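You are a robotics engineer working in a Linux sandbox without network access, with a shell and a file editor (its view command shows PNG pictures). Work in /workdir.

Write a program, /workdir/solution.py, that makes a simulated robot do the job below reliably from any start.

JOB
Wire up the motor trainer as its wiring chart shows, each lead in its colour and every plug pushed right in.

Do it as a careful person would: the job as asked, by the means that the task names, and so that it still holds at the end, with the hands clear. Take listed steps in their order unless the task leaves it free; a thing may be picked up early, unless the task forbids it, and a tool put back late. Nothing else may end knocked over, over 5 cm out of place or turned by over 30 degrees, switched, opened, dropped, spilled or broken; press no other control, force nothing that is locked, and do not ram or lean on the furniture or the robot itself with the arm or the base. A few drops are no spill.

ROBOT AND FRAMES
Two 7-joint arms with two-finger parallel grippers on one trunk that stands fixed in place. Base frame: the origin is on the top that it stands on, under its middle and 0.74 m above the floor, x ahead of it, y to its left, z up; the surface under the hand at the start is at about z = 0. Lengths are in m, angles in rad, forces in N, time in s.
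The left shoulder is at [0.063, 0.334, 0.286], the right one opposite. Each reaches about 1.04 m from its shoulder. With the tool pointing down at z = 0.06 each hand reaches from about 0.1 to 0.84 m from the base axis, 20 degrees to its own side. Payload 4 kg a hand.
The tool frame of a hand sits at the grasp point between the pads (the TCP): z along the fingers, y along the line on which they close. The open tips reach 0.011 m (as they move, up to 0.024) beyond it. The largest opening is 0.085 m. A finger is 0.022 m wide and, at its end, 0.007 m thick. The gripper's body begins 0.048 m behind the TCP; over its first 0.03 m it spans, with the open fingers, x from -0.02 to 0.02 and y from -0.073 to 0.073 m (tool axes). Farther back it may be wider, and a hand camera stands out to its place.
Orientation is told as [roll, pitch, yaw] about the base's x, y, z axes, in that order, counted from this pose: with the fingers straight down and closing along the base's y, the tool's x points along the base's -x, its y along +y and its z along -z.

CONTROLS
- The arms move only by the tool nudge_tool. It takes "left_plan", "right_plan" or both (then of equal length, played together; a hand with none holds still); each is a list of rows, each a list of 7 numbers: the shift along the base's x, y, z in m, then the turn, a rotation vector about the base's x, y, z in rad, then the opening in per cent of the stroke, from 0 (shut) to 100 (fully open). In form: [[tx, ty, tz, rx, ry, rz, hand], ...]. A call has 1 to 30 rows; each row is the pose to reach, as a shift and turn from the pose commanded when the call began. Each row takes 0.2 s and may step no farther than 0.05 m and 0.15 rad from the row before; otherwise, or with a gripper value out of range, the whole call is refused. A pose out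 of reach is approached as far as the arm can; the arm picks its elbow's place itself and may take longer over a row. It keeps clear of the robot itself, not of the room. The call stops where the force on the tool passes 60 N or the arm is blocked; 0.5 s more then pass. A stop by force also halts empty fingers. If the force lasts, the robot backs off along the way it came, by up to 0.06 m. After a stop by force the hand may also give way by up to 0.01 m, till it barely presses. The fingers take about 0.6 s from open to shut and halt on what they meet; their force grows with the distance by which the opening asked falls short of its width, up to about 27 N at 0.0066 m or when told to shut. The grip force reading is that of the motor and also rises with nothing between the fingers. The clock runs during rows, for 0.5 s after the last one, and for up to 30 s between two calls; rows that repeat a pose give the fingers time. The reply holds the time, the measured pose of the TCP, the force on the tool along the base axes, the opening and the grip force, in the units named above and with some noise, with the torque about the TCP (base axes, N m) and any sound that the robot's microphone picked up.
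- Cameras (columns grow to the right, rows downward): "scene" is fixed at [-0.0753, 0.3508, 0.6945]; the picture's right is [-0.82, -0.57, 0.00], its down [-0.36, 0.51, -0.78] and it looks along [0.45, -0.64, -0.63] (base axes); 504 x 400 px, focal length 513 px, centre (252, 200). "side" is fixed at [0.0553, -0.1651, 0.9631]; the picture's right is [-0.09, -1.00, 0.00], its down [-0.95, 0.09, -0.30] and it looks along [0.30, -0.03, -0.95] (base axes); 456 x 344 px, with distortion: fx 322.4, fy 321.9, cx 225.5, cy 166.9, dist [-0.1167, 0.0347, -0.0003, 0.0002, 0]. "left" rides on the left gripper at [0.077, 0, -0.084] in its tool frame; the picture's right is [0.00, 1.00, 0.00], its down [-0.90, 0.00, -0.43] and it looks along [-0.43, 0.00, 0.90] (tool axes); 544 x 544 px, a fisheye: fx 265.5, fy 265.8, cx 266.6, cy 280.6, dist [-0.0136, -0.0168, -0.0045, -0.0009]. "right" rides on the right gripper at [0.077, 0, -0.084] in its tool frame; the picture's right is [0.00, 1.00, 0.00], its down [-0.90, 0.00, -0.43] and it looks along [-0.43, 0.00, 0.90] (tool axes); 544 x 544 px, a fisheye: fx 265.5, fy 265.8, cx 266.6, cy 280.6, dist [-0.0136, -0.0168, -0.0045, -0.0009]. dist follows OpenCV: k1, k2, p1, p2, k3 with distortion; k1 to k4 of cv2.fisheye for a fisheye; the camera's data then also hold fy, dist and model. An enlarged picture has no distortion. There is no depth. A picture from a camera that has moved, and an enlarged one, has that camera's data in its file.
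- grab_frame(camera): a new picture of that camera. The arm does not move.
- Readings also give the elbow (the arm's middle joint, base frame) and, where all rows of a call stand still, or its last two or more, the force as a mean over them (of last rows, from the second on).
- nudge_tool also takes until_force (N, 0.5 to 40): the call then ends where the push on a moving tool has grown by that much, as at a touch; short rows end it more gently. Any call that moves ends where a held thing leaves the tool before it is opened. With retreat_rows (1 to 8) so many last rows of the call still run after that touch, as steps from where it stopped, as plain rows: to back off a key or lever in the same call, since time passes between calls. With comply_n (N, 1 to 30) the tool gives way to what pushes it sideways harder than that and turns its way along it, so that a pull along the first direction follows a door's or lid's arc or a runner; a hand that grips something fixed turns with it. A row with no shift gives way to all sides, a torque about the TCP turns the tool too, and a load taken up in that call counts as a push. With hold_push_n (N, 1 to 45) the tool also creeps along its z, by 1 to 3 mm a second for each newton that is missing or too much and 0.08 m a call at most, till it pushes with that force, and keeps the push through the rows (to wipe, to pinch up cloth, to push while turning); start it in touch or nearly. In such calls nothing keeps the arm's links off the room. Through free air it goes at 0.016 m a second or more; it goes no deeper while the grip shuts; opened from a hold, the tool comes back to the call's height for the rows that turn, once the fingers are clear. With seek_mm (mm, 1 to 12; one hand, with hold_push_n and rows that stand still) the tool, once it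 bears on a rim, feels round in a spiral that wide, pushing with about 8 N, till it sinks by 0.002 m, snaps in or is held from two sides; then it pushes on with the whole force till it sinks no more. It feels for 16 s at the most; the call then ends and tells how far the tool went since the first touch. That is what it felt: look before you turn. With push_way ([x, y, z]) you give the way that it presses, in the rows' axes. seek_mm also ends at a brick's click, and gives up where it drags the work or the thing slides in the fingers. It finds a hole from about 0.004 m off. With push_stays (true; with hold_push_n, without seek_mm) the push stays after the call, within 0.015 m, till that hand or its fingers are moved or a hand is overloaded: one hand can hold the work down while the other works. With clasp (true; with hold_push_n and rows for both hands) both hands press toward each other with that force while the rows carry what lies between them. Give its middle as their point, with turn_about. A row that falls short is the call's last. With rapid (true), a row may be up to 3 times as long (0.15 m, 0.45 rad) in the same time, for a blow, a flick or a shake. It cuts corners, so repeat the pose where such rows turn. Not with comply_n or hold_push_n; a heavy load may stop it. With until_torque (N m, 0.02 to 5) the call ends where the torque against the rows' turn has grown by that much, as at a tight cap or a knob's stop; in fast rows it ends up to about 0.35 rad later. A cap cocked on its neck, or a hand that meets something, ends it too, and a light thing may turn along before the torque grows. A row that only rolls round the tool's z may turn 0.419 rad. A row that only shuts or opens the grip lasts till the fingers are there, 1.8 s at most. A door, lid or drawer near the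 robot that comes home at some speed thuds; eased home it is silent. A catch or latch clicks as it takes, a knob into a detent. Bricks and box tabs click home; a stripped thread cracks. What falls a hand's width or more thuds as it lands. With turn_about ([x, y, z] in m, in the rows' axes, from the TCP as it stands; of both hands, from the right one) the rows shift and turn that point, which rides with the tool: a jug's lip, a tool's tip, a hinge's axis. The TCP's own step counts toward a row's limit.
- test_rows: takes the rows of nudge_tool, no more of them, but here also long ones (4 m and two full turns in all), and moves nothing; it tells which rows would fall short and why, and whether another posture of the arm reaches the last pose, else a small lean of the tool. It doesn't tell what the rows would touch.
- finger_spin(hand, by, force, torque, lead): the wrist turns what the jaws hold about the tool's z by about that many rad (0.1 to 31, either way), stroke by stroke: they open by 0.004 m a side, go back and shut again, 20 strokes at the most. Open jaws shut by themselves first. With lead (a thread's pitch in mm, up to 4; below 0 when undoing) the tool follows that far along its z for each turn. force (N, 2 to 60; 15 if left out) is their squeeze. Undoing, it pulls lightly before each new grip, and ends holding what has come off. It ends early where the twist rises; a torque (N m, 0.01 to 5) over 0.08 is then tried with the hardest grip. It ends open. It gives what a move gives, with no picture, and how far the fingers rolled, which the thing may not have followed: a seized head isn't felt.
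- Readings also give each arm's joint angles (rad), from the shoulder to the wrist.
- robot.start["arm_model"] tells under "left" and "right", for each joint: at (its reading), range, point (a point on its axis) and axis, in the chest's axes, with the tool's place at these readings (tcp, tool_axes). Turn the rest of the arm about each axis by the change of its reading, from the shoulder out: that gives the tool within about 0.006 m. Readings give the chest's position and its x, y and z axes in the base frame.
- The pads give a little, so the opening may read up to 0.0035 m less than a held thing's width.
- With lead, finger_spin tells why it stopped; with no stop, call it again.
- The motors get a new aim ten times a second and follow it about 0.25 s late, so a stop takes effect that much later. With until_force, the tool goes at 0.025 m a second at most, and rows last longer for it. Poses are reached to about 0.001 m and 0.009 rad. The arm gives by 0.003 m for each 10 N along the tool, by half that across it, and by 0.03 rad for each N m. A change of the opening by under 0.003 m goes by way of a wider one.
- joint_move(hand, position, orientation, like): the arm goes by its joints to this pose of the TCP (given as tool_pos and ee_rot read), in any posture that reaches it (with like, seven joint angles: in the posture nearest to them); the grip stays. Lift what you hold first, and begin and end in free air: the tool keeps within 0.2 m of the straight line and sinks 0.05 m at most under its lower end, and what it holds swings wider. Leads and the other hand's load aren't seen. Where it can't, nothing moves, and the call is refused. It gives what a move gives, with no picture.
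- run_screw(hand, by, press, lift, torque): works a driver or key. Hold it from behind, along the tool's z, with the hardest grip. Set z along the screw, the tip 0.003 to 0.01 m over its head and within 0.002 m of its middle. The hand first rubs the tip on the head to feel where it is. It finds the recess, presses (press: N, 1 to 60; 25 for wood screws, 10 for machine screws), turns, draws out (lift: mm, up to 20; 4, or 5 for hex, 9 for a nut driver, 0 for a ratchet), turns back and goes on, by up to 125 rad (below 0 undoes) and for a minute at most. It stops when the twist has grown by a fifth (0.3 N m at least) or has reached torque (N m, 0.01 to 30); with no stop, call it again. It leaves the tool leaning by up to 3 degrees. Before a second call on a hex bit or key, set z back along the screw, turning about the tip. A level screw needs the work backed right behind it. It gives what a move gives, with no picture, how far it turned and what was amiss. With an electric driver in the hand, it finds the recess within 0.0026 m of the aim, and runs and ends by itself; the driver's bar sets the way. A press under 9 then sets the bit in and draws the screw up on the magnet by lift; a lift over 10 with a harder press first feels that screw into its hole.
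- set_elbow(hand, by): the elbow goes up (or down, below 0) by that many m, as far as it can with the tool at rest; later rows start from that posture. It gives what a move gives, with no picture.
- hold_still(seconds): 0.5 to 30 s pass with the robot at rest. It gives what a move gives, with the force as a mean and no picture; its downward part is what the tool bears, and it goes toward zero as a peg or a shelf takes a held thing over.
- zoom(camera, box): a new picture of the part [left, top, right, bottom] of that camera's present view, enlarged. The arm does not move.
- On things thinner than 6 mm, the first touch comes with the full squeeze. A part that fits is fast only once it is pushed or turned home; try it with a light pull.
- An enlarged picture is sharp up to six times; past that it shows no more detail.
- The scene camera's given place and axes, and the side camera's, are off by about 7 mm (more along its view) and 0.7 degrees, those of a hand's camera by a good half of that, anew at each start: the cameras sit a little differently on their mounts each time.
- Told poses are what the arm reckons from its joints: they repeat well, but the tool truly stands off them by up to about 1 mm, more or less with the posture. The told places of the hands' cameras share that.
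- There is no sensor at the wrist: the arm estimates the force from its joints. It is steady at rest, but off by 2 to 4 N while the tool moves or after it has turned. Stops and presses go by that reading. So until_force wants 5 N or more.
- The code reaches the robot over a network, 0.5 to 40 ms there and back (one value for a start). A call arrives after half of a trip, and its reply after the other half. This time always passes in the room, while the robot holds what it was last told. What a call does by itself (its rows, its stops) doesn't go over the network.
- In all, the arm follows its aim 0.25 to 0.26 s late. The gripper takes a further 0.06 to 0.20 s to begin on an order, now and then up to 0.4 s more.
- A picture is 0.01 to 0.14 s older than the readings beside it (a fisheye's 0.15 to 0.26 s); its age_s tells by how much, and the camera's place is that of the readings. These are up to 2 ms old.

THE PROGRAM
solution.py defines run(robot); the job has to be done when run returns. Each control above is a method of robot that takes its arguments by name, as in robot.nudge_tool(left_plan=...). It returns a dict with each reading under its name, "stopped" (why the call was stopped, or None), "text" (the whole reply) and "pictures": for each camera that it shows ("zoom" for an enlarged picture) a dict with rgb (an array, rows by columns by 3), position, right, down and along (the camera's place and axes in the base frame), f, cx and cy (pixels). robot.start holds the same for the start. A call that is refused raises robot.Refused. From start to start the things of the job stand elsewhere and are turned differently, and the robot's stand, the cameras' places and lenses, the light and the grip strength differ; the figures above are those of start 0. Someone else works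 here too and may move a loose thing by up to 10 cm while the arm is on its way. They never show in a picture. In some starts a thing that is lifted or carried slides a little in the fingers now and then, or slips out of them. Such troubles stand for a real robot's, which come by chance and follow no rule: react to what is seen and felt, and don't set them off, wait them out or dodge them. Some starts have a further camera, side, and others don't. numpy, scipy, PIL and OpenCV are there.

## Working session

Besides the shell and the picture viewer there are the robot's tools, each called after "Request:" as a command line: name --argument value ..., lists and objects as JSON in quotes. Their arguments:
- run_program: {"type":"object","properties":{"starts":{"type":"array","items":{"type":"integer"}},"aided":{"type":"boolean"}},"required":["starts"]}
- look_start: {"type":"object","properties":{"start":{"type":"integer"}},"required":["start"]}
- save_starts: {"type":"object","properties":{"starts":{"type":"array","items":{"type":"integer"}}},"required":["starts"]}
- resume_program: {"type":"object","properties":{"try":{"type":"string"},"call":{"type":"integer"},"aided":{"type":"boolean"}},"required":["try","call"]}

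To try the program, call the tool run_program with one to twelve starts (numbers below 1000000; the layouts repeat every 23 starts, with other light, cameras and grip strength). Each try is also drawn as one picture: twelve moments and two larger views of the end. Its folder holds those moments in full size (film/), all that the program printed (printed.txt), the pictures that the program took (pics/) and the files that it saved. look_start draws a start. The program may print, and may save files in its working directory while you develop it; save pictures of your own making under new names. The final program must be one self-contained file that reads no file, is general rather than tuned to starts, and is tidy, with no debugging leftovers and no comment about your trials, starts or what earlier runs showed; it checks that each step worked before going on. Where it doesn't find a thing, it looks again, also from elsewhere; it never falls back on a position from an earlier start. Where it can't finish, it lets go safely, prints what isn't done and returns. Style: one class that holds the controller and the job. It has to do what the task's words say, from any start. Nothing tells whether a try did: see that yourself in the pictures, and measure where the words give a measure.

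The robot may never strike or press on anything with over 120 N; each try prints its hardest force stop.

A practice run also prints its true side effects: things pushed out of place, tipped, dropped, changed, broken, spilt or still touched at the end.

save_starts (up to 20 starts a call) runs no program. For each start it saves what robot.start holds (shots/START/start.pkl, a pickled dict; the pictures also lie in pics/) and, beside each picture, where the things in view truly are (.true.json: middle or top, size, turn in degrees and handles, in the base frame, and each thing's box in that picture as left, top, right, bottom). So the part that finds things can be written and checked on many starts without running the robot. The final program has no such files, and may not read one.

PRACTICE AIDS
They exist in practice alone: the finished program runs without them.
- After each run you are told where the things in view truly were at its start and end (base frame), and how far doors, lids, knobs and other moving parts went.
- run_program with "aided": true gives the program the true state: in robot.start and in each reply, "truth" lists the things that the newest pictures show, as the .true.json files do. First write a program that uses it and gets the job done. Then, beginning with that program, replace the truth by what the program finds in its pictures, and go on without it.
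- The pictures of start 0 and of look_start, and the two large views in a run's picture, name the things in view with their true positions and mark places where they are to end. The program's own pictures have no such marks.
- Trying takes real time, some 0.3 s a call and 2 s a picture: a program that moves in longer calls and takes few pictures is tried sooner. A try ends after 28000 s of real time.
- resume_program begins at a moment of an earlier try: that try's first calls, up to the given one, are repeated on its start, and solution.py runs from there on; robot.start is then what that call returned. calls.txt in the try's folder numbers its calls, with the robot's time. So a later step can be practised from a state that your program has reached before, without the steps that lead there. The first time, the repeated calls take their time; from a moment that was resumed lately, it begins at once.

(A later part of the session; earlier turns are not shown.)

```bash
cd /workdir; wc -l dev/main.py; sed -n 1,420p dev/main.py
```

```text
1201 dev/main.py
"""Wire up the motor trainer: four leads, eight banana plugs, one row of sockets.

The hand cameras find the trainer, and its socket row calibrates them.  Each plug
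is then found by its colour, picked from above, measured between the fingers,
lined up with its socket and pushed until it snaps home.
"""
from collections import namedtuple

import cv2
import numpy as np
from scipy.ndimage import map_coordinates
from scipy.optimize import least_squares
from scipy.spatial.transform import Rotation

# What the wiring chart asks for.
WIRING = {"12V": "red", "V+": "red", "0V": "black", "GND": "black", "B": "blue", "M1": "blue", "A": "yellow", "M2": "yellow"}
COLOURS = ("red", "black", "blue", "yellow")

# The trainer's frame: origin on the bench under the middle of its front, x into it, y to its left.
SOCKETS = {"5V": 0.190, "12V": 0.155, "0V": 0.120, "V+": 0.065, "GND": 0.030,
           "A": -0.010, "B": -0.045, "M1": -0.100, "M2": -0.135, "T": -0.185}
SOCKET_HEIGHT = 0.036
SOCKET_RADIUS = 0.008
KEEP_OUT = [((0.0, -0.22, 0.0), (0.10, 0.22, 0.06)),        # the trainer's case
            ((0.05, -0.20, 0.0), (0.10, 0.20, 0.105)),      # its motor and heat sink
            ((0.11, -0.40, 0.0), (0.40, 0.40, 0.10)),       # the chart that leans behind it
            ((0.15, -0.40, 0.0), (0.40, 0.40, 0.18)),
            ((0.19, -0.40, 0.0), (0.40, 0.40, 0.28)),
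            ((-0.16, 0.29, 0.0), (0.02, 0.50, 0.06)),       # the training arm beside it
            ((-0.20, 0.33, 0.0), (-0.02, 0.50, 0.22))]
POST = [((-0.09, -0.055, 0.0), (0.09, 0.055, 0.12)), ((-0.03, -0.03, 0.0), (0.03, 0.03, 1.0))]   # base frame

# A plug's frame: origin in the middle of its body, x toward the pin, z up.
PLUG_TIP, PLUG_FRONT, PLUG_END, PLUG_HALF = 0.029, 0.015, -0.025, 0.006
PLUG_PARTS = {  # cross-sections: place along x, half width, exponent of the superellipse
    "body": [(0.0151, 0.0051, 2.9), (0.014, 0.0059, 2.9), (-0.0153, 0.0059, 2.9), (-0.0183, 0.0033, 2.0)],
    "tail": [(-0.0183, 0.0033, 2.0), (-0.0254, 0.0028, 2.0)],
    "pin": [(0.015, 0.00165, 2.0), (0.027, 0.0017, 2.0), (0.029, 0.0008, 2.0)],
    "cable": [(-0.025, 0.0021, 2.0), (-0.035, 0.0021, 2.0)]}

STROKE = 0.085
FINGER_REACH = 0.024      # how far nearly shut fingertips stand beyond the tool point
FINGER_HALF_WIDTH = 0.011
FINGER_THICKNESS = 0.007
DOWN = np.diag([-1.0, 1.0, -1.0])
UP = np.array([0.0, 0.0, 1.0])
HANDS = ("left", "right")
REST_JOINTS = (0.1, -0.2, 0.0, 1.15, 0.0, 1.1)

READY_OPENING = 0.020
SAFE_HEIGHT = 0.14        # of the tool point, above all leads
CARRY_HEIGHT = 0.058      # of a held plug
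STAND_OFF = 0.012         # of its pin from the socket, while both are measured
BODY_PLACES = (-0.004, -0.001, -0.007, -0.010, -0.013, -0.016, -0.019)   # where along a plug the fingers may hold it
TAIL_PLACES = (-0.031, -0.039)
MOST_STEPS = 40
MAP_REACH = 90            # a clutter map has 1 mm cells, so many of them to each side of the plug

Plug = namedtuple("Plug", "colour centre frame score")
Way = namedtuple("Way", "cost hand place lean flipped aside path")


def turn(vector):
    return cv2.Rodrigues(np.asarray(vector, float))[0]


def turn_between(start, end):
    return Rotation.from_matrix(end @ start.T).as_rotvec()


def heading_frame(yaw, pitch=0.0):
    """Axes with x along a heading; a positive pitch dips x."""
    return turn([0, 0, yaw]) @ turn([0, pitch, 0])


def yaw_of(frame):
    return np.arctan2(frame[1, 0], frame[0, 0])


def wrap(angle):
    return (angle + np.pi) % (2 * np.pi) - np.pi


def box_corners(low, high):
    return np.array([[x, y, z] for x in (low[0], high[0]) for y in (low[1], high[1]) for z in (low[2], high[2])])


def project(view, points):
    """Pixels of points in the base frame."""
    x, y, z = np.moveaxis((np.asarray(points) - view["position"]) @ view["axes"], -1, 0)
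    if view["dist"] is None:
        scale = 1 / np.maximum(z, 1e-6)
    else:
        radius = np.maximum(np.hypot(x, y), 1e-9)
        angle = np.minimum(np.arctan2(radius, z), 1.4)
        scale = angle * np.polyval([*view["dist"][::-1], 1], angle ** 2) / radius
    return np.stack([view["cx"] + view["f"] * scale * x, view["cy"] + view["fy"] * scale * y], -1)


def sample(image, pixels):
    """An image's values at a two-dimensional array of pixels."""
    pixels = pixels.astype(np.float32)
    return cv2.remap(image, pixels[..., 0], pixels[..., 1], cv2.INTER_LINEAR)


def plane_grid(origin, row_axis, column_axis, rows, columns):
    return origin + rows[:, None, None] * row_axis + columns[None, :, None] * column_axis


def hull_mask(shape, pixels):
    mask = np.zeros(shape[:2], np.uint8)
    cv2.fillConvexPoly(mask, cv2.convexHull(np.round(np.clip(pixels, -9999, 9999)).astype(np.int32)), 1)
    return mask


def disc(size):
    return cv2.getStructuringElement(cv2.MORPH_ELLIPSE, (size, size))


def colour_map(tone, colour):
    """How much each pixel looks like a lead of that colour: about 0 on the bench, about 1 on the lead.

    tone: the logarithm of a picture's colours over the bench's colour.
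    """
    red, green, blue = np.moveaxis(tone, -1, 0)
    if colour == "red":
        value = (red - green - 0.1) / 0.8
    elif colour == "yellow":
        value = (green - blue - 0.1 - 1.5 * np.maximum(red - green - 0.45, 0)) / 0.8
    elif colour == "blue":
        value = (blue - red - 0.1) / 0.5
    else:
        warmth = cv2.GaussianBlur(red - blue, (0, 0), 1.2)   # shadows keep the bench's blue, black doesn't
        value = np.clip((-tone.mean(-1) - 0.2) / 0.6, 0, 1.2) * np.clip(warmth / 0.1, 0, 1) * np.clip((0.65 - warmth) / 0.2, 0, 1)
    return np.clip(value, 0, 1.2).astype(np.float32)


def area_round(cells, first, last, half_width):
    """For each cell, the sum over a box that spans rows first to last and so many columns to each side."""
    reach = max(-first, last)
    box = np.zeros((2 * reach + 1, 2 * half_width + 1), np.float32)
    box[reach + first:reach + last + 1] = 1
    return cv2.filter2D(cells, -1, box, borderType=cv2.BORDER_CONSTANT)


def plug_template(yaw, cell):
    """Weights that respond to a plug lying at that yaw in a map whose rows run along x."""
    reach = int(0.036 / cell)
    x, y = np.mgrid[-reach:reach + 1, -reach:reach + 1] * cell * 1000
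    along, across = x * np.cos(yaw) + y * np.sin(yaw), np.abs(y * np.cos(yaw) - x * np.sin(yaw))
    weights = np.zeros(x.shape, np.float32)
    for first, last, inner, outer, weight in ((-14, 14, 0, 4.5, 1.0), (-30, -16, 0, 2, 0.3), (-14, 14, 9, 12, -0.5),
                                              (18, 32, 0, 6, -0.4), (-28, -20, 6, 9, -0.2)):
        zone = (along >= first) & (along <= last) & (across >= inner) & (across <= outer)
        weights += zone * (weight / zone.sum())
    return weights


def plug_vertices(part):
    angle = np.arange(24) * np.pi / 12
    rings = []
    for place, half, power in PLUG_PARTS[part]:
        radius = half / (np.abs(np.cos(angle)) ** power + np.abs(np.sin(angle)) ** power) ** (1 / power)
        rings.append(np.c_[np.full(24, place), radius * np.cos(angle), radius * np.sin(angle)])
    return np.vstack(rings)


def plug_outline(view, centre, frame):
    """Points on a plug's silhouette (in its own frame), their outward normals in the picture, and which are metal."""
    vertices = {part: plug_vertices(part) for part in PLUG_PARTS}
    pixels = {part: project(view, centre + v @ frame.T).astype(np.float32) for part, v in vertices.items()}
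    order = {part: cv2.convexHull(p, returnPoints=False).ravel() for part, p in pixels.items()}
    step = 0.0007 * view["f"] / np.linalg.norm(centre - view["position"])
    points, normals, metal = [], [], []
    for part, covers in (("body", ("tail",)), ("tail", ("body", "cable")), ("pin", ("body",))):
        ring = np.r_[order[part], order[part][0]]
        polygon, solid = pixels[part][ring], vertices[part][ring]
        edges = np.diff(polygon, axis=0)
        lengths = np.maximum(np.linalg.norm(edges, axis=1), 1e-6)
        ends = np.cumsum(lengths)
        for distance in np.arange(step / 2, ends[-1], step / 2 if part == "pin" else step):
            k = np.searchsorted(ends, distance)
            share = 1 - (ends[k] - distance) / lengths[k]
            pixel = polygon[k] + share * edges[k]
            normal = np.array([edges[k, 1], -edges[k, 0]]) / lengths[k]
            normal *= np.sign(normal @ (pixel - polygon.mean(0)))
            outside = tuple(map(float, pixel + 0.4 * step * normal))
            if all(cv2.pointPolygonTest(pixels[c][order[c]], outside, False) < 0 for c in covers):
                points.append(solid[k] + share * (solid[k + 1] - solid[k]))
                normals.append(normal)
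                metal.append(part == "pin")
    return np.array(points), np.array(normals), np.array(metal)


class Setback(Exception):
    """A step didn't work; the job looks again and goes on."""


class TrainerWiring:
    def __init__(self, robot):
        self.robot = robot
        self.reading = start = robot.start
        self.aim = {hand: self.pose(hand) for hand in HANDS}
        self.opening = dict.fromkeys(HANDS, STROKE)
        self.heard = ""
        chest, chest_axes = np.array(start["chest position"]), np.array(start["chest axes"])
        self.arm, self.lens, self.mount = {}, {}, {}
        for hand in HANDS:
            model, picture = start["arm_model"][hand], start["pictures"][hand]
            self.arm[hand] = {
                "at": np.array(model["at"]), "range": np.array(model["range"]),
                "points": chest + np.array(model["point"]) @ chest_axes, "axes": np.array(model["axis"]) @ chest_axes,
                "tcp": chest + np.array(model["tcp"]) @ chest_axes, "tool": (np.array(model["tool_axes"]) @ chest_axes).T}
            position, tool = self.pose(hand)
            self.lens[hand] = picture
            self.mount[hand] = (tool.T @ (picture["position"] - position),
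                                tool.T @ np.array([picture[k] for k in ("right", "down", "along")]).T)
        self.mount_error = {hand: np.zeros(6) for hand in HANDS}
        self.bench = {}              # the bench's colour in each camera
        self.trainer = {}            # the trainer's origin and axes as each arm measures them
        self.wall = -np.inf
        self.hand = "right"          # the arm at work; the other one is parked
        self.ready = []              # the hands that are calibrated
        self.seated = set()
        self.in_doubt = False        # whether a plug may have left its socket
        self.loose = []              # the plugs last seen lying
        self.presses = []            # the sockets whose plugs were pressed once more
        self.failures = []           # where a plug lay, and the hand and the place along it that were tried

    # ------------------------------------------------------------------ motion

    def pose(self, hand):
        tool = Rotation.from_euler("xyz", self.reading[hand + "_ee_rot"]).as_matrix() @ DOWN
        return np.array(self.reading[hand + "_tool_pos"]), tool

    def joints(self, hand):
        return np.array(self.reading[hand + "_joint angles"])

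    def take(self, reply):
        self.reading = reply
        sounds = " ".join(line for line in reply["text"].splitlines() if line.startswith("heard"))
        self.heard += sounds
        self.in_doubt |= "pop" in sounds

    @staticmethod
    def in_steps(pose, goals, length, angle):
        poses = []
        for position, tool in goals:
            shift, spin = position - pose[0], turn_between(pose[1], tool)
            count = int(np.ceil(max(np.linalg.norm(shift) / length, np.linalg.norm(spin) / angle, 1)))
            poses += [(pose[0] + shift * k / count, turn(spin * k / count) @ pose[1]) for k in range(1, count + 1)]
            pose = (position, tool)
        return poses

    def move(self, *goals, speed=0.15, opening=None, settle=0, **options):
        """Take the working hand through some poses; tell whether it got to the last one."""
        hand = self.hand
        if opening is not None:
            self.opening[hand] = opening
        poses = self.in_steps(self.aim[hand], goals or [self.aim[hand]], 0.2 * speed, 0.12)
        poses += poses[-1:] * settle
        for first in range(0, len(poses), 24):
            origin, tool = self.aim[hand]
            part = poses[first:first + 24]
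            rows = [[*map(float, p - origin), *map(float, turn_between(tool, t)), 100 * self.opening[hand] / STROKE]
                    for p, t in part]
            self.take(self.robot.nudge_tool(**{hand + "_plan": rows}, **options))
            if self.reading["stopped"] or "out of reach" in self.reading["text"]:
                self.aim[hand] = self.pose(hand)
                return False
            self.aim[hand] = part[-1]
        return True

    def must_move(self, *goals, **options):
        if not self.move(*goals, **options):
            raise Setback("the hand didn't get where it was sent")

    def shifted(self, shift):
        position, tool = self.aim[self.hand]
        return position + shift, tool

    def travel(self, pose, joints):
        """Go through free air to a pose, in a chosen posture."""
        hand = self.hand
        angles = Rotation.from_matrix(pose[1] @ DOWN).as_euler("xyz")
        try:
            self.take(self.robot.joint_move(hand=hand, position=pose[0].tolist(), orientation=angles.tolist(),
                                            like=joints.tolist()))
        except self.robot.Refused as refusal:
            raise Setback(f"no way for the {hand} arm: {refusal}")
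        if self.reading["stopped"] or np.linalg.norm(self.pose(hand)[0] - pose[0]) > 0.005:
            self.aim[hand] = self.pose(hand)
            raise Setback("the arm didn't get where it was sent")
        self.aim[hand] = pose

    def go_to(self, *poses):
        """Travel to the first pose in a posture from which the others can be reached as well."""
        cost, joints = self.best_posture(self.hand, poses)
        if joints is None:
            raise Setback("a pose is out of reach")
        self.travel(poses[0], joints)

    def go_to_view(self, eye):
        """Bring the hand's camera to a place above the bench; tell whether it could."""
        best = (np.inf, None, None)
        for extra, yaw, pitch in ((0.0, 0.0, 0.0), (0.15, 0.6, 0.0), (0.15, -0.6, 0.0), (0.3, 0.0, -0.25), (0.4, 1.2, 0.0)):
            tool = self.facing(yaw, pitch) @ DOWN
            pose = eye - tool @ self.mount[self.hand][0], tool
            if extra < best[0] and self.gap(pose, self.opening[self.hand]) > 0.01:
                cost, joints = self.best_posture(self.hand, [pose])
                if cost + extra < best[0]:
                    best = cost + extra, pose, joints
        if best[1] is not None:
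            self.travel(*best[1:])
            self.move(settle=1)
        return best[1] is not None

    def rise(self, height):
        if height > self.aim[self.hand][0][2]:
            self.move(self.shifted(UP * (height - self.aim[self.hand][0][2])))

    def park(self):
        """Fold the working arm up above its shoulder, out of the other one's way."""
        hand = self.hand
        self.rise(0.3)
        joints = np.r_[REST_JOINTS, np.copysign(2.7, self.joints(hand)[6])]
        rest = self.forward(hand, joints)[:2]
        try:
            self.travel(rest, joints)
        except Setback:
            self.move(self.shifted((rest[0] - self.aim[hand][0]) / 2))
            self.travel(rest, joints)

    def use(self, hand):
        """Make this the working hand."""
        if hand != self.hand:
            self.park()
            self.hand = hand

    # -------------------------------------------------------------- kinematics

    def forward(self, hand, joints):
        """The tool's pose, and a point on each joint's axis with that axis."""
        arm = self.arm[hand]
        spin, shift, points, axes = np.eye(3), np.zeros(3), [], []
        for point, axis, angle in zip(arm["points"], arm["axes"], joints - arm["at"]):
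            points.append(spin @ point + shift)
            axes.append(spin @ axis)
            spin = spin @ turn(axis * angle)
            shift = points[-1] - spin @ point
        return spin @ arm["tcp"] + shift, spin @ arm["tool"], np.array(points), np.array(axes)

    def follow(self, hand, joints, pose, rounds=2):
        """Reach a nearby pose with the least joint motion, as the arm itself does."""
        for _ in range(rounds):
            position, tool, points, axes = self.forward(hand, joints)
            error = np.r_[pose[0] - position, cv2.Rodrigues(pose[1] @ tool.T)[0].ravel()]
            jacobian = np.r_[np.cross(axes, position - points).T, axes.T]
            joints = joints + jacobian.T @ np.linalg.solve(jacobian @ jacobian.T + 1e-4 * np.eye(6), error)
        return joints, jacobian, np.linalg.norm(error[:3])

    def postures(self, hand, pose):
        """Joint angles for a pose, with the elbow swung to various places."""
        joints = self.joints(hand)
        for step in self.in_steps(self.forward(hand, joints)[:2], [pose], 0.03, 0.2):
            joints = self.follow(hand, joints, step)[0]
        joints, jacobian, miss = self.follow(hand, joints, pose, 5)
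        if miss > 0.002:
            return []
        found, first_way = [joints], np.linalg.svd(jacobian)[2][-1]
        for way in (first_way, -first_way):
            swung = joints
            for _ in range(9):
                swung, jacobian, _ = self.follow(hand, swung + 0.3 * way, pose, 3)
                idle = np.linalg.svd(jacobian)[2][-1]
                way = idle * np.sign(idle @ way)
                found.append(swung)
        return [wrap(joints) for joints in found]

    def skeleton(self, hand, joints):
        position, _, points, _ = self.forward(hand, joints)
        corners = [points[1], points[3], points[5], position]
        return np.vstack([np.linspace(a, b, 6) for a, b in zip(corners, corners[1:])])

    def posture_cost(self, hand, joints, other_arm):
        """Zero for an easy posture, more near joint limits, singularities and obstacles; infinite if barred."""
        limits = self.arm[hand]["range"]
        margins = np.minimum(joints - limits[:, 0], limits[:, 1] - joints)
        body = self.skeleton(hand, joints)
        elbow, links = body[5], body[3:13]
        rooms = [(margins.min(), 0.04, 0.3), (joints[3], 0.3, 0.8), (abs(joints[5]), 0.1, 0.4),
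                 (abs(joints[1]), -0.3, 0.3), (elbow[2], 0.42, 0.6),
                 (np.hypot(links[:, 0], links[:, 1]).min(), 0.11, 0.16),
                 (elbow[1] - max(self.wall, self.arm["right"]["points"][1, 1] - 0.12), 0.09, 0.14),
                 (np.linalg.norm(body[:, None] - other_arm, axis=2).min(), 0.13, 0.2)]
        if any(room <= least for room, least, _ in rooms):
            return np.inf
        return sum(max((easy - room) / (easy - least), 0) ** 2 for room, least, easy in rooms)

    def path_cost(self, hand, joints, poses, other_arm, limit=np.inf):
        """The worst posture met while the tool goes through these poses."""
        worst = self.posture_cost(hand, joints, other_arm)
        for step in self.in_steps(poses[0], poses[1:], 0.05, 0.3):
            if worst >= limit:
                return np.inf
            joints, _, miss = self.follow(hand, joints, step)
            worst = max(worst, self.posture_cost(hand, joints, other_arm) if miss < 0.02 else np.inf)
        return worst

    def best_posture(self, hand, poses):
        """The cost and the joint angles of the best posture in which to begin a path."""
        now, best = self.joints(hand), (np.inf, None)
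        other_arm = self.skeleton(HANDS[hand == "left"], np.r_[REST_JOINTS, 0])
        for joints in self.postures(hand, poses[0]):
            swing = 0.08 * np.linalg.norm(joints - now)
            cost = swing + self.path_cost(hand, joints, poses, other_arm, best[0] - swing)
            if cost < best[0] and all(self.in_free_air(hand, between) for between in np.linspace(now, joints, 12)[1:-1]):
                best = cost, joints
        return best
```

```bash
cd /workdir; sed -n 420,830p dev/main.py
```

```text
    def in_free_air(self, hand, joints):
        position, tool, points, _ = self.forward(hand, joints)
        return (position[2] > 0.09 and points[3, 1] - self.wall > 0.085
                and self.gap((position, tool), self.opening[hand]) > 0.005)

    def is_clear(self, poses, opening):
        """Whether the hand stays off all that is fixed on its way through these poses."""
        return all(self.gap(pose, opening) > 0.0015 for pose in self.in_steps(poses[0], poses, 0.008, 0.2))

    def gap(self, pose, opening):
        """The least distance from the hand to what is fixed: the trainer, its seated plugs, its neighbours and the wall."""
        half = opening / 2
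        balls = [(0, 0, -0.09, 0.042), (0, 0, -0.15, 0.048), (0, 0, -0.22, 0.055), (0, 0, -0.31, 0.07),
                 (0.085, 0, -0.095, 0.028), (0.04, 0, -0.18, 0.045)]
        for side in (-1, 1):
            balls.append((0, side * (0.044 + 0.2 * half), -0.06, 0.022))
            for x in (-1, 1):
                balls += [(x * 0.007, side * (half + 0.004), 0.018, 0.004), (x * 0.005, side * (half + 0.008), 0.002, 0.007),
                          (x * 0.005, side * (half + 0.009), -0.012, 0.008), (x * 0.005, side * (half + 0.016), -0.034, 0.015)]
        balls = np.array(balls)
        centres, radii = pose[0] + balls[:, :3] @ pose[1].T, balls[:, 3]
        boxes = [(centres, box) for box in POST]
        if self.trainer:
            local = self.in_trainer(centres)
            boxes += [(local, box) for box in KEEP_OUT + [self.seated_box(name) for name in self.seated]]
        gaps = [np.linalg.norm(points - np.clip(points, *box), axis=1) for points, box in boxes]
        return (np.min(gaps + [centres[:, 1] - self.wall], axis=0) - radii).min()

    # ------------------------------------------------------------- the trainer

    def at(self, x, y, z):
        """A point of the trainer's frame in the base frame."""
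        origin, axes = self.trainer[self.hand]
        return origin + axes @ (x, y, z)

    def in_trainer(self, points):
        origin, axes = self.trainer[self.hand]
        return (points - origin) @ axes

    def facing(self, yaw=0.0, pitch=0.0):
        return self.trainer[self.hand][1] @ heading_frame(yaw, pitch)

    def socket(self, name):
        return self.at(0, SOCKETS[name], SOCKET_HEIGHT)

    @staticmethod
    def seated_box(name):
        return ((PLUG_END - PLUG_FRONT, SOCKETS[name] - PLUG_HALF, SOCKET_HEIGHT - PLUG_HALF),
                (0.0, SOCKETS[name] + PLUG_HALF, SOCKET_HEIGHT + PLUG_HALF))

    # ---------------------------------------------------------------- pictures

    @staticmethod
    def corrected(view, error):
        return {**view, "position": view["position"] + view["axes"] @ error[:3], "axes": view["axes"] @ turn(error[3:])}

    def as_view(self, picture):
        hand = self.hand
        view = {"rgb": picture["rgb"].astype(np.float32), "position": np.array(picture["position"]),
                "axes": np.array([picture[k] for k in ("right", "down", "along")]).T,
                "f": picture["f"], "fy": picture.get("fy", picture["f"]), "cx": picture["cx"], "cy": picture["cy"],
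                "dist": picture.get("dist")}
        view = self.corrected(view, self.mount_error[hand])
        view["hidden"] = self.fingers_in(view)
        return view

    def fingers_in(self, view):
        """A mask of the pixels that the gripper covers, or that lie outside the lens's circle."""
        position, tool = self.pose(self.hand)
        half = self.reading[self.hand + "_grip_width"] / 2
        reach = FINGER_REACH + 0.001 - 0.013 * (2 * half / STROKE) ** 2
        shape = view["rgb"].shape
        mask = cv2.dilate(cv2.morphologyEx((view["rgb"].max(2) < 6).astype(np.uint8), cv2.MORPH_OPEN, np.ones((9, 9))),
                          np.ones((9, 9))) * (view["dist"] is not None)
        boxes = [((-0.03, -0.08, -0.07), (0.02, 0.08, -0.046))]
        for side in (-1, 1):
            boxes += [((-0.012, side * (half - 0.0007), reach - 0.04), (0.012, side * (half + 0.009), reach)),
                      ((-0.014, side * (half + 0.004), reach - 0.04), (0.014, side * (half + 0.018), reach - 0.008)),
                      ((-0.02, side * (half + 0.001), -0.06), (0.02, side * 0.08, reach - 0.036))]
        for low, high in boxes:
            mask |= hull_mask(shape, project(view, position + box_corners(low, high) @ tool.T))
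        return mask

    def look(self):
        return self.as_view(self.robot.grab_frame(camera=self.hand)["pictures"][self.hand])

    def look_closely(self, points):
        """An enlarged picture that holds these points."""
        hand, lens = self.hand, self.lens[self.hand]
        position, tool = self.pose(hand)
        wide = {**lens, "position": position + tool @ self.mount[hand][0], "axes": tool @ self.mount[hand][1]}
        pixels = project(self.corrected(wide, self.mount_error[hand]), points)
        middle, half = (pixels.min(0) + pixels.max(0)) / 2, max(np.ptp(pixels, axis=0).max() / 2 + 4, 30)
        size = np.array(lens["rgb"].shape[1::-1])
        middle = np.clip(middle, half, size - half)
        box = [int(v) for v in (*np.maximum(middle - half, 0), *np.minimum(middle + half, size))]
        view = self.as_view(self.robot.zoom(camera=hand, box=box)["pictures"]["zoom"])
        tone = np.log(view["rgb"] + 6) - np.log(self.bench[hand] + 6)
        on_bench = (np.ptp(cv2.blur(tone, (5, 5)), axis=2) < 0.09) & (view["hidden"] == 0)
        if on_bench.mean() > 0.03:                           # each picture has its own exposure
            tone -= np.median(tone[on_bench], axis=0)
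        view["tone"] = tone
        return view

    def seated_in(self, view):
        """A mask of the pixels that the seated plugs cover."""
        mask = np.zeros_like(view["hidden"])
        for name in self.seated:
            mask |= self.plug_mask(view, self.socket(name) - self.facing()[:, 0] * PLUG_FRONT, self.facing(), 0.001)
        return mask

    @staticmethod
    def plug_mask(view, centre, frame, margin):
        mask = np.zeros_like(view["hidden"])
        for part in PLUG_PARTS:
            mask |= hull_mask(mask.shape, project(view, centre + plug_vertices(part) @ frame.T))
        return cv2.dilate(mask, disc(1 + 2 * round(margin * view["f"] / np.linalg.norm(centre - view["position"]))))

    def note_bench(self, view):
        """Take the bench's colour from the part of it under the camera."""
        spread = np.linspace(-0.09, 0.09, 40)
        pixels = project(view, plane_grid(view["position"] * (1, 1, 0), *np.eye(3)[:2], spread, spread))
        self.bench[self.hand] = np.median(sample(view["rgb"], pixels).reshape(-1, 3), axis=0)

    def find_wall(self):
        """The wall beside the right arm stands where the bench's blue ends."""
        view = self.look()
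        x, y = view["position"][0], self.arm["right"]["points"][1, 1]
        offsets = -np.arange(0.04, 0.4, 0.002)
        pixels = project(view, plane_grid(np.array([x, y, 0]), *np.eye(3)[:2], np.linspace(-0.08, 0.12, 60), offsets))
        strip = np.log(sample(view["rgb"], pixels) + 6)
        blueness = np.median(strip[..., 2] - strip[..., 0], axis=0)
        drop = np.convolve(blueness, np.r_[-np.ones(10), np.ones(10)] / 10, "valid")
        if drop.max() > 0.06:
            self.wall = y + offsets[drop.argmax() + 10]

    @staticmethod
    def find_row(view):
        """The trainer's origin and axes, roughly, from its row of ten dark discs; None if they aren't seen."""
        cell = 0.002
        grid = plane_grid(SOCKET_HEIGHT * UP, *np.eye(3)[:2], np.arange(0.2, 0.66, cell), np.arange(-0.6, 0.4, cell))
        ring = [np.array([0, np.cos(a), np.sin(a)]) for a in np.arange(8) * np.pi / 4]
        grey = np.log(view["rgb"].mean(2) + 6)
        around = np.min([sample(grey, project(view, grid + 0.0125 * way)) for way in ring], axis=0)
        within = np.max([sample(grey, project(view, grid + 0.004 * way)) for way in ring], axis=0)
        discs = cv2.dilate(np.clip(around - within, 0, 0.4), np.ones((2, 3)))
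        best, row = 0.15, None
        for yaw in np.arange(-0.3, 0.301, 0.01):
            score = np.mean([np.roll(discs, (round(s * np.sin(yaw) / cell), -round(s * np.cos(yaw) / cell)), (0, 1))
                             for s in SOCKETS.values()], axis=0)
            if score.max() > best:
                best, row = score.max(), (grid.reshape(-1, 3)[score.argmax()] * (1, 1, 0), heading_frame(yaw))
        return row

    def find_trainer(self, shift):
        """Look for the sockets from one place after another."""
        self.use("left")
        for x, y in ((0.30, -0.04), (0.36, -0.12), (0.26, 0.04), (0.42, -0.04)):
            self.go_to((np.array([x, y + shift, 0.26]), heading_frame(0, -0.35) @ DOWN))
            self.move(opening=STROKE, settle=1)
            row = self.find_row(self.look())
            if row:
                self.trainer = dict.fromkeys(HANDS, row)
                return
        raise Setback("the trainer's sockets weren't seen")

    def find_disc(self, view, guess, search):
        """The middle of a socket's disc in the trainer's front, and the share of its rim that is seen."""
        cell, (_, side, up) = 0.0002, self.facing().T
        reach, radius = int((SOCKET_RADIUS + search + 0.003) / cell), SOCKET_RADIUS / cell
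        spread = np.arange(-reach, reach + 1) * cell
        pixels = project(view, plane_grid(guess, up, side, spread, spread))
        grey = cv2.GaussianBlur(sample(view["rgb"].mean(2), pixels), (0, 0), 1.5)
        hidden = 1 - sample(1 - view["hidden"], pixels)
        angle = np.arange(48) * np.pi / 24
        ways = np.c_[np.sin(angle), np.cos(angle)]
        level, free = np.log(grey + 6), int(search / cell)

        def window(offset):
            row, column = np.round(reach - free + offset).astype(int)
            return level[row:row + 2 * free + 1, column:column + 2 * free + 1]

        score = sum(np.clip(window(way * (radius + 7)) - window(way * (radius - 7)), 0, 0.4) for way in ways)
        middle = np.array(np.unravel_index(cv2.GaussianBlur(score, (0, 0), 3).argmax(), score.shape)) + reach - free
        radii = radius + np.arange(-9, 9.1, 0.25)
        spokes = np.moveaxis(middle + ways[:, None] * radii[:, None], -1, 0)
        profile = map_coordinates(grey, spokes, order=1)
        dark, light = profile[:, :4].mean(1), profile[:, -4:].mean(1)
        rim = radii[0] + 0.25 * np.clip((light[:, None] - profile) / np.maximum(light - dark, 1)[:, None], 0, 1).sum(1)
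        good = (light > 1.4 * dark + 2) & ~map_coordinates(hidden, spokes, order=0).any(1)
        design, fit = np.c_[ways, np.ones(48)], np.zeros(3)
        for tolerance in (6, 3, 2):
            used = good & (np.abs(rim - radius - design @ fit) < tolerance)
            fit = np.linalg.solve(design[used].T @ design[used] + np.diag([0.01, 0.01, 2]),
                                  design[used].T @ (rim[used] - radius))
        rise, across = (middle + fit[:2] - reach) * cell
        return guess + rise * up + across * side, used.mean()

    def calibrate(self, hand, shift):
        """Fit the trainer's place and the camera's seat on the hand to views of the sockets."""
        self.use(hand)
        middle = (0.06 if hand == "left" else -0.08) + shift
        views = []
        for x, y, z, yaw, pitch in ((-0.08, 0.0, 0.22, 0.0, 0.0), (-0.06, 0.04, 0.135, 0.0, -0.35),
                                    (-0.05, -0.04, 0.135, 0.7, -0.15), (-0.045, 0.0, 0.135, -0.35, -0.1)):
            pose = self.at(x, middle + y, z), self.facing(yaw, pitch) @ DOWN
            joints = self.best_posture(hand, [pose])[1]
            if joints is not None:
                self.travel(pose, joints)
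                self.move(opening=STROKE, settle=1)
                views.append(self.look())
        if len(views) < 3:
            raise Setback(f"the {hand} hand can't look at the sockets from enough sides")
        self.move(opening=READY_OPENING, settle=1)
        self.note_bench(views[0])
        self.mount_error[hand] = self.fit_mount(views)
        self.ready.append(hand)

    def fit_mount(self, views):
        """The error of the camera's given pose with which all views agree on the sockets."""
        origin, axes = self.find_row(views[0]) or self.trainer[self.hand]
        values = np.r_[np.zeros(6), origin, yaw_of(axes)]

        def socket_at(v, offset):
            return v[6:9] + heading_frame(v[9]) @ (0, offset, SOCKET_HEIGHT)

        def misfit(v, sights):
            errors = [project(self.corrected(view, v[:6]), socket_at(v, offset)) - pixel for view, offset, pixel in sights]
            return np.r_[np.ravel(errors) / 0.4, v[:3] / 0.004, v[3:6] / 0.007, v[8] / 0.0004]

        for count, search in ((2, 0.015), (4, 0.012), (4, 0.004)):
            sights = []
            for view in views[:count]:
                seen_as = self.corrected(view, values[:6])
                for offset in SOCKETS.values():
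                    point, share = self.find_disc(seen_as, socket_at(values, offset), search)
                    if share > 0.75:
                        sights.append((view, offset, project(seen_as, point)))
            fit = least_squares(misfit, values, loss="soft_l1", f_scale=2, x_scale=0.01, args=(sights,))
            values = fit.x
        if len(sights) < 12 or len({offset for _, offset, _ in sights}) < 7 or np.median(np.abs(fit.fun)) > 2:
            raise Setback(f"the {self.hand} camera's views of the sockets don't agree")
        self.trainer[self.hand] = values[6:9], heading_frame(values[9])
        return values[:6]

    # ------------------------------------------------------------ seeing plugs

    def find_plugs(self, views, xs, ys, wanted):
        """The best matches for lying plugs in a part of the bench (trainer's frame), so many of each colour."""
        forward, side, _ = self.facing().T
        grid = plane_grid(self.at(0, 0, PLUG_HALF), forward, side, xs, ys)
        cell = xs[1] - xs[0]
        tone = np.zeros(grid.shape, np.float32)
        for view in views:
            pixels = project(view, grid)
            seen = (sample(1 - (view["hidden"] | self.seated_in(view)), pixels) > 0) & (xs < 0)[:, None]
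            tone[seen] = sample(cv2.blur(view["tone"], (3, 3)), pixels)[seen]
        not_bench = (np.ptp(cv2.blur(tone, (3, 3)), axis=2) > 0.08).astype(np.uint8)
        bulky = cv2.dilate(cv2.morphologyEx(not_bench, cv2.MORPH_OPEN, disc(int(0.032 / cell))), disc(int(0.012 / cell)))
        yaws = np.arange(-24, 24) * np.pi / 24
        templates = [plug_template(yaw, cell) for yaw in yaws]
        plugs = []
        for colour, count in wanted.items():
            like = np.minimum(colour_map(tone, colour), 1) * (1 - bulky)
            scores = np.array([cv2.filter2D(like, -1, t, borderType=cv2.BORDER_CONSTANT) for t in templates])
            best = scores.max(0)
            for _ in range(count):
                k = np.unravel_index(best.argmax(), best.shape)
                if best[k] < 0.55:
                    break
                plugs.append(Plug(colour, grid[k], self.facing(yaws[scores[:, k[0], k[1]].argmax()]), float(best[k])))
                local = (grid - grid[k]) @ plugs[-1].frame
                best[(np.abs(local[..., 0]) < 0.036) & (np.abs(local[..., 1]) < 0.009)] = 0
        return plugs

    def fit_plug(self, views, plug, spread, shift=0.0):
        """Fit a plug's silhouette to pictures; the score is the share of its outline that fits.

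        spread: how well the given pose is known, along its x, y and z and in pitch and yaw.
        """
        colour, centre, frame, _ = plug
        maps = [(cv2.GaussianBlur(colour_map(view["tone"], colour), (0, 0), 1.2), cv2.GaussianBlur(view["tone"], (0, 0), 1.2),
                 1 - (view["hidden"] | self.seated_in(view))) for view in views]

        def placed(v):
            return centre + frame @ v[:3], frame @ heading_frame(v[4], v[3])

        values = np.array([shift, 0, 0, 0, 0])
        for search in (0.003, 0.002, 0.0012, 0.0007, 0.0005):
            slopes, errors, total = [], [], 0
            middle, axes = placed(values)
            for view, (like, level, visible) in zip(views, maps):
                scale = view["f"] / ((middle - view["position"]) @ view["axes"][:, 2])
                points, normals, metal = plug_outline(view, middle, axes)
                pixels = project(view, middle + points @ axes.T)
                offsets = np.linspace(-search, search, 41)
                lines = pixels[:, None] + normals[:, None] * offsets[:, None] * scale
                half_step = normals[:, None] * max(0.00022 * scale, 1.5)
                step = sample(like, lines - half_step) - sample(like, lines + half_step)
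                change = sample(level, lines + half_step) - sample(level, lines - half_step)
                if colour == "black":                        # its tint fades toward its edges, its darkness doesn't
                    step = change.mean(2) * (sample(like, lines - normals[:, None] * 0.0015 * scale) > 0.4)
                step[metal] = 2 * np.abs(change[metal]).mean(2) * (sample(like, lines - half_step)[metal] < 0.5)
                step *= 1 - 0.4 * (offsets / search) ** 2
                ends = np.stack([pixels, pixels + normals * 0.0005 * scale], 1)
                seen = sample(visible, ends).min(1) > 0
                seen &= ~metal | (search < 0.0015)
                found = seen & (step.max(1) > np.where(metal, 0.12, 0.18))
                along = np.diff(project(view, [middle, middle + 0.01 * axes[:, 0]]), axis=0)[0]
                worth = np.where(np.abs(normals @ along) > 0.5 * np.linalg.norm(along), 4, 1) * ~metal    # the ends count most
                total += (np.where(seen, 1, 0.2) * worth).sum()
                moved = [project(view, m + points @ a.T) - pixels for m, a in map(placed, values + 1e-5 * np.eye(5))]
                slopes.append(np.einsum("kni,ni->nk", np.array(moved), normals)[found] / (1e-5 * scale))
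                errors.append(np.c_[offsets[step.argmax(1)], worth][found])
            slopes, (errors, worth) = np.vstack(slopes), np.vstack(errors).T
            change = np.zeros(5)
            for _ in range(5):
                weights = 1 / (1 + ((errors - slopes @ change) / (0.3 * search)) ** 2) ** 2 / 0.0004 ** 2
                prior = 1 / np.square(spread)
                change = np.linalg.solve((slopes.T * weights) @ slopes + np.diag(prior),
                                         (slopes.T * weights) @ errors - prior * values)
            values = values + change
        fitting = np.abs(errors - slopes @ change) < 0.0004
        return Plug(colour, *placed(values), worth[fitting].sum() / total)

    def best_fit(self, views, plug, spread):
        """Like fit_plug, for a plug that may lie some way along its axis from where it is thought to be."""
        fits = [self.fit_plug(views, plug, spread)]
        if fits[0].score < 0.8:
            fits += [self.fit_plug(views, plug, spread, shift) for shift in (-0.005, 0.005, -0.01, 0.01)]
        return max(fits, key=lambda fit: fit.score)

    def open_sockets(self, colour):
        return [name for name in WIRING if WIRING[name] == colour and name not in self.seated]

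    def survey(self):
        """Find the plugs that lie loose; while some are missing, look from elsewhere."""
        wanted = {colour: len(self.open_sockets(colour)) for colour in COLOURS if self.open_sockets(colour)}
        found = {colour: [] for colour in wanted}
        tile = box_corners((-0.28, -0.13, 0), (0.0, 0.13, 0))
        for x, y in ((-0.15, 0.0), (-0.09, 0.13), (-0.09, -0.13), (-0.2, 0.06)):
            if not wanted or not self.go_to_view(self.at(x, y, 0.32)):
                continue
            views = [self.look_closely(self.at(0, y / 2 + offset, 0) + tile @ self.facing().T) for offset in (-0.22, 0.22, 0.0)]
            plugs = self.find_plugs(views, np.arange(-0.34, 0.02, 0.0015), np.arange(-0.42, 0.42, 0.0015), wanted)
            for colour in list(wanted):
                found[colour] = max(found[colour], [plug for plug in plugs if plug.colour == colour],
                                    key=lambda group: sum(plug.score for plug in group))
                if sum(plug.score > 0.85 for plug in found[colour]) == wanted[colour]:
                    del wanted[colour]
        self.loose = [plug for group in found.values() for plug in group]
        if not self.loose:
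            self.in_doubt = True
            raise Setback("no loose plug was seen")

    def examine(self, plug):
        """Measure a lying plug from above and from the side.  Gives it with a map of the clutter round it."""
        x, y, _ = self.in_trainer(plug.centre)
        if not any(self.go_to_view(self.at(min(x, -0.04) + dx, y + dy, 0.25))
                   for dx, dy in ((0, 0), (0, 0.04), (0.04, 0), (0, -0.04), (0.04, 0.06))):
            raise Setback(f"the {plug.colour} plug can't be looked at from above")
        views = [self.look_closely(plug.centre + box_corners((-0.07, -0.07, 0), (0.07, 0.07, 0)))]
        spread = np.arange(-0.07, 0.07, 0.001)
        lying = (0.01, 0.01, 0.002, 0.05, 0.2)
        guesses = self.find_plugs(views, x + spread, y + spread, {plug.colour: 3}) + [plug]
        fits = [self.best_fit(views, guess, lying) for guess in guesses if np.linalg.norm(guess.centre - plug.centre) < 0.025]
        plug = max(fits, key=lambda fit: fit.score)
        if plug.score < 0.3:
            raise Setback(f"the {plug.colour} plug isn't where it was seen")
        sides = [side * 0.09 * heading_frame(yaw_of(plug.frame))[:, 1] for side in (1, -1)]
        shoulder = self.arm[self.hand]["points"][1]
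        sides.sort(key=lambda side: side @ (plug.centre - shoulder) + 2 * max(self.in_trainer(plug.centre + side)[0] + 0.04, 0))
        if any(self.go_to_view(plug.centre + side + 0.22 * UP) for side in sides):
            views.append(self.look_closely(plug.centre + box_corners((-0.04, -0.02, 0), (0.04, 0.02, 0.01)) @ plug.frame.T))
            ray = views[0]["position"] - plug.centre
            guesses = [plug._replace(centre=plug.centre + ray * rise / ray[2]) for rise in (0.0, 0.006, 0.012, 0.02)]
            plug = max((self.fit_plug(views, guess, (0.01, 0.01, 0.005, 0.2, 0.2)) for guess in guesses),
                       key=lambda fit: fit.score)
            if plug.score < 0.3:
                raise Setback(f"the {plug.colour} plug has moved")
        x, y, z = self.in_trainer(plug.centre)
        if z < 0.0098 and abs(plug.frame[2, 0]) < 0.07:      # it lies flat on the bench
            plug = plug._replace(centre=self.at(x, y, PLUG_HALF), frame=heading_frame(yaw_of(plug.frame)))
        return plug, self.clutter_round(views[0], plug)

    @staticmethod
    def map_grid(plug):
        spread, level = np.arange(-MAP_REACH, MAP_REACH + 1) * 0.001, heading_frame(yaw_of(plug.frame))
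        return plane_grid(plug.centre + PLUG_HALF * UP, level[:, 0], level[:, 1], spread, spread)

    def clutter_round(self, view, plug):
        """A map of the cables and plugs round a plug, seen from above; its rows run along the plug."""
        grid = self.map_grid(plug)
        pixels = project(view, grid)
        along, across = np.mgrid[-MAP_REACH:MAP_REACH + 1, -MAP_REACH:MAP_REACH + 1]
        own = sample(self.plug_mask(view, plug.centre, plug.frame, 0.0015), pixels) > 0
        own |= (along < -25) & (np.abs(across) < 1 - 0.15 * along)
        clutter = np.any([(sample(colour_map(view["tone"], colour), pixels) > 0.6) & ~(own & (colour == plug.colour))
                          for colour in COLOURS], axis=0)
        x, y, _ = np.moveaxis(self.in_trainer(grid), -1, 0)
        for name in self.seated:
            clutter |= (np.abs(y - SOCKETS[name]) < 0.0015) & (x > -0.07) & (WIRING[name] == plug.colour)
        clutter = cv2.morphologyEx((clutter & (x < 0)).astype(np.uint8), cv2.MORPH_OPEN, np.ones((2, 2)))
        return (clutter + 3 * cv2.morphologyEx(clutter, cv2.MORPH_OPEN, disc(9))).astype(np.float32)

    # ---------------------------------------------------------------- planning

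    def grasp_pose(self, plug, place, lean, flipped, least_height=0.002):
        """The tool's pose with the fingertips beside a plug, at a place along it and as low as its underside."""
        tool = heading_frame(yaw_of(plug.frame), lean) @ heading_frame(np.pi * flipped) @ DOWN
```

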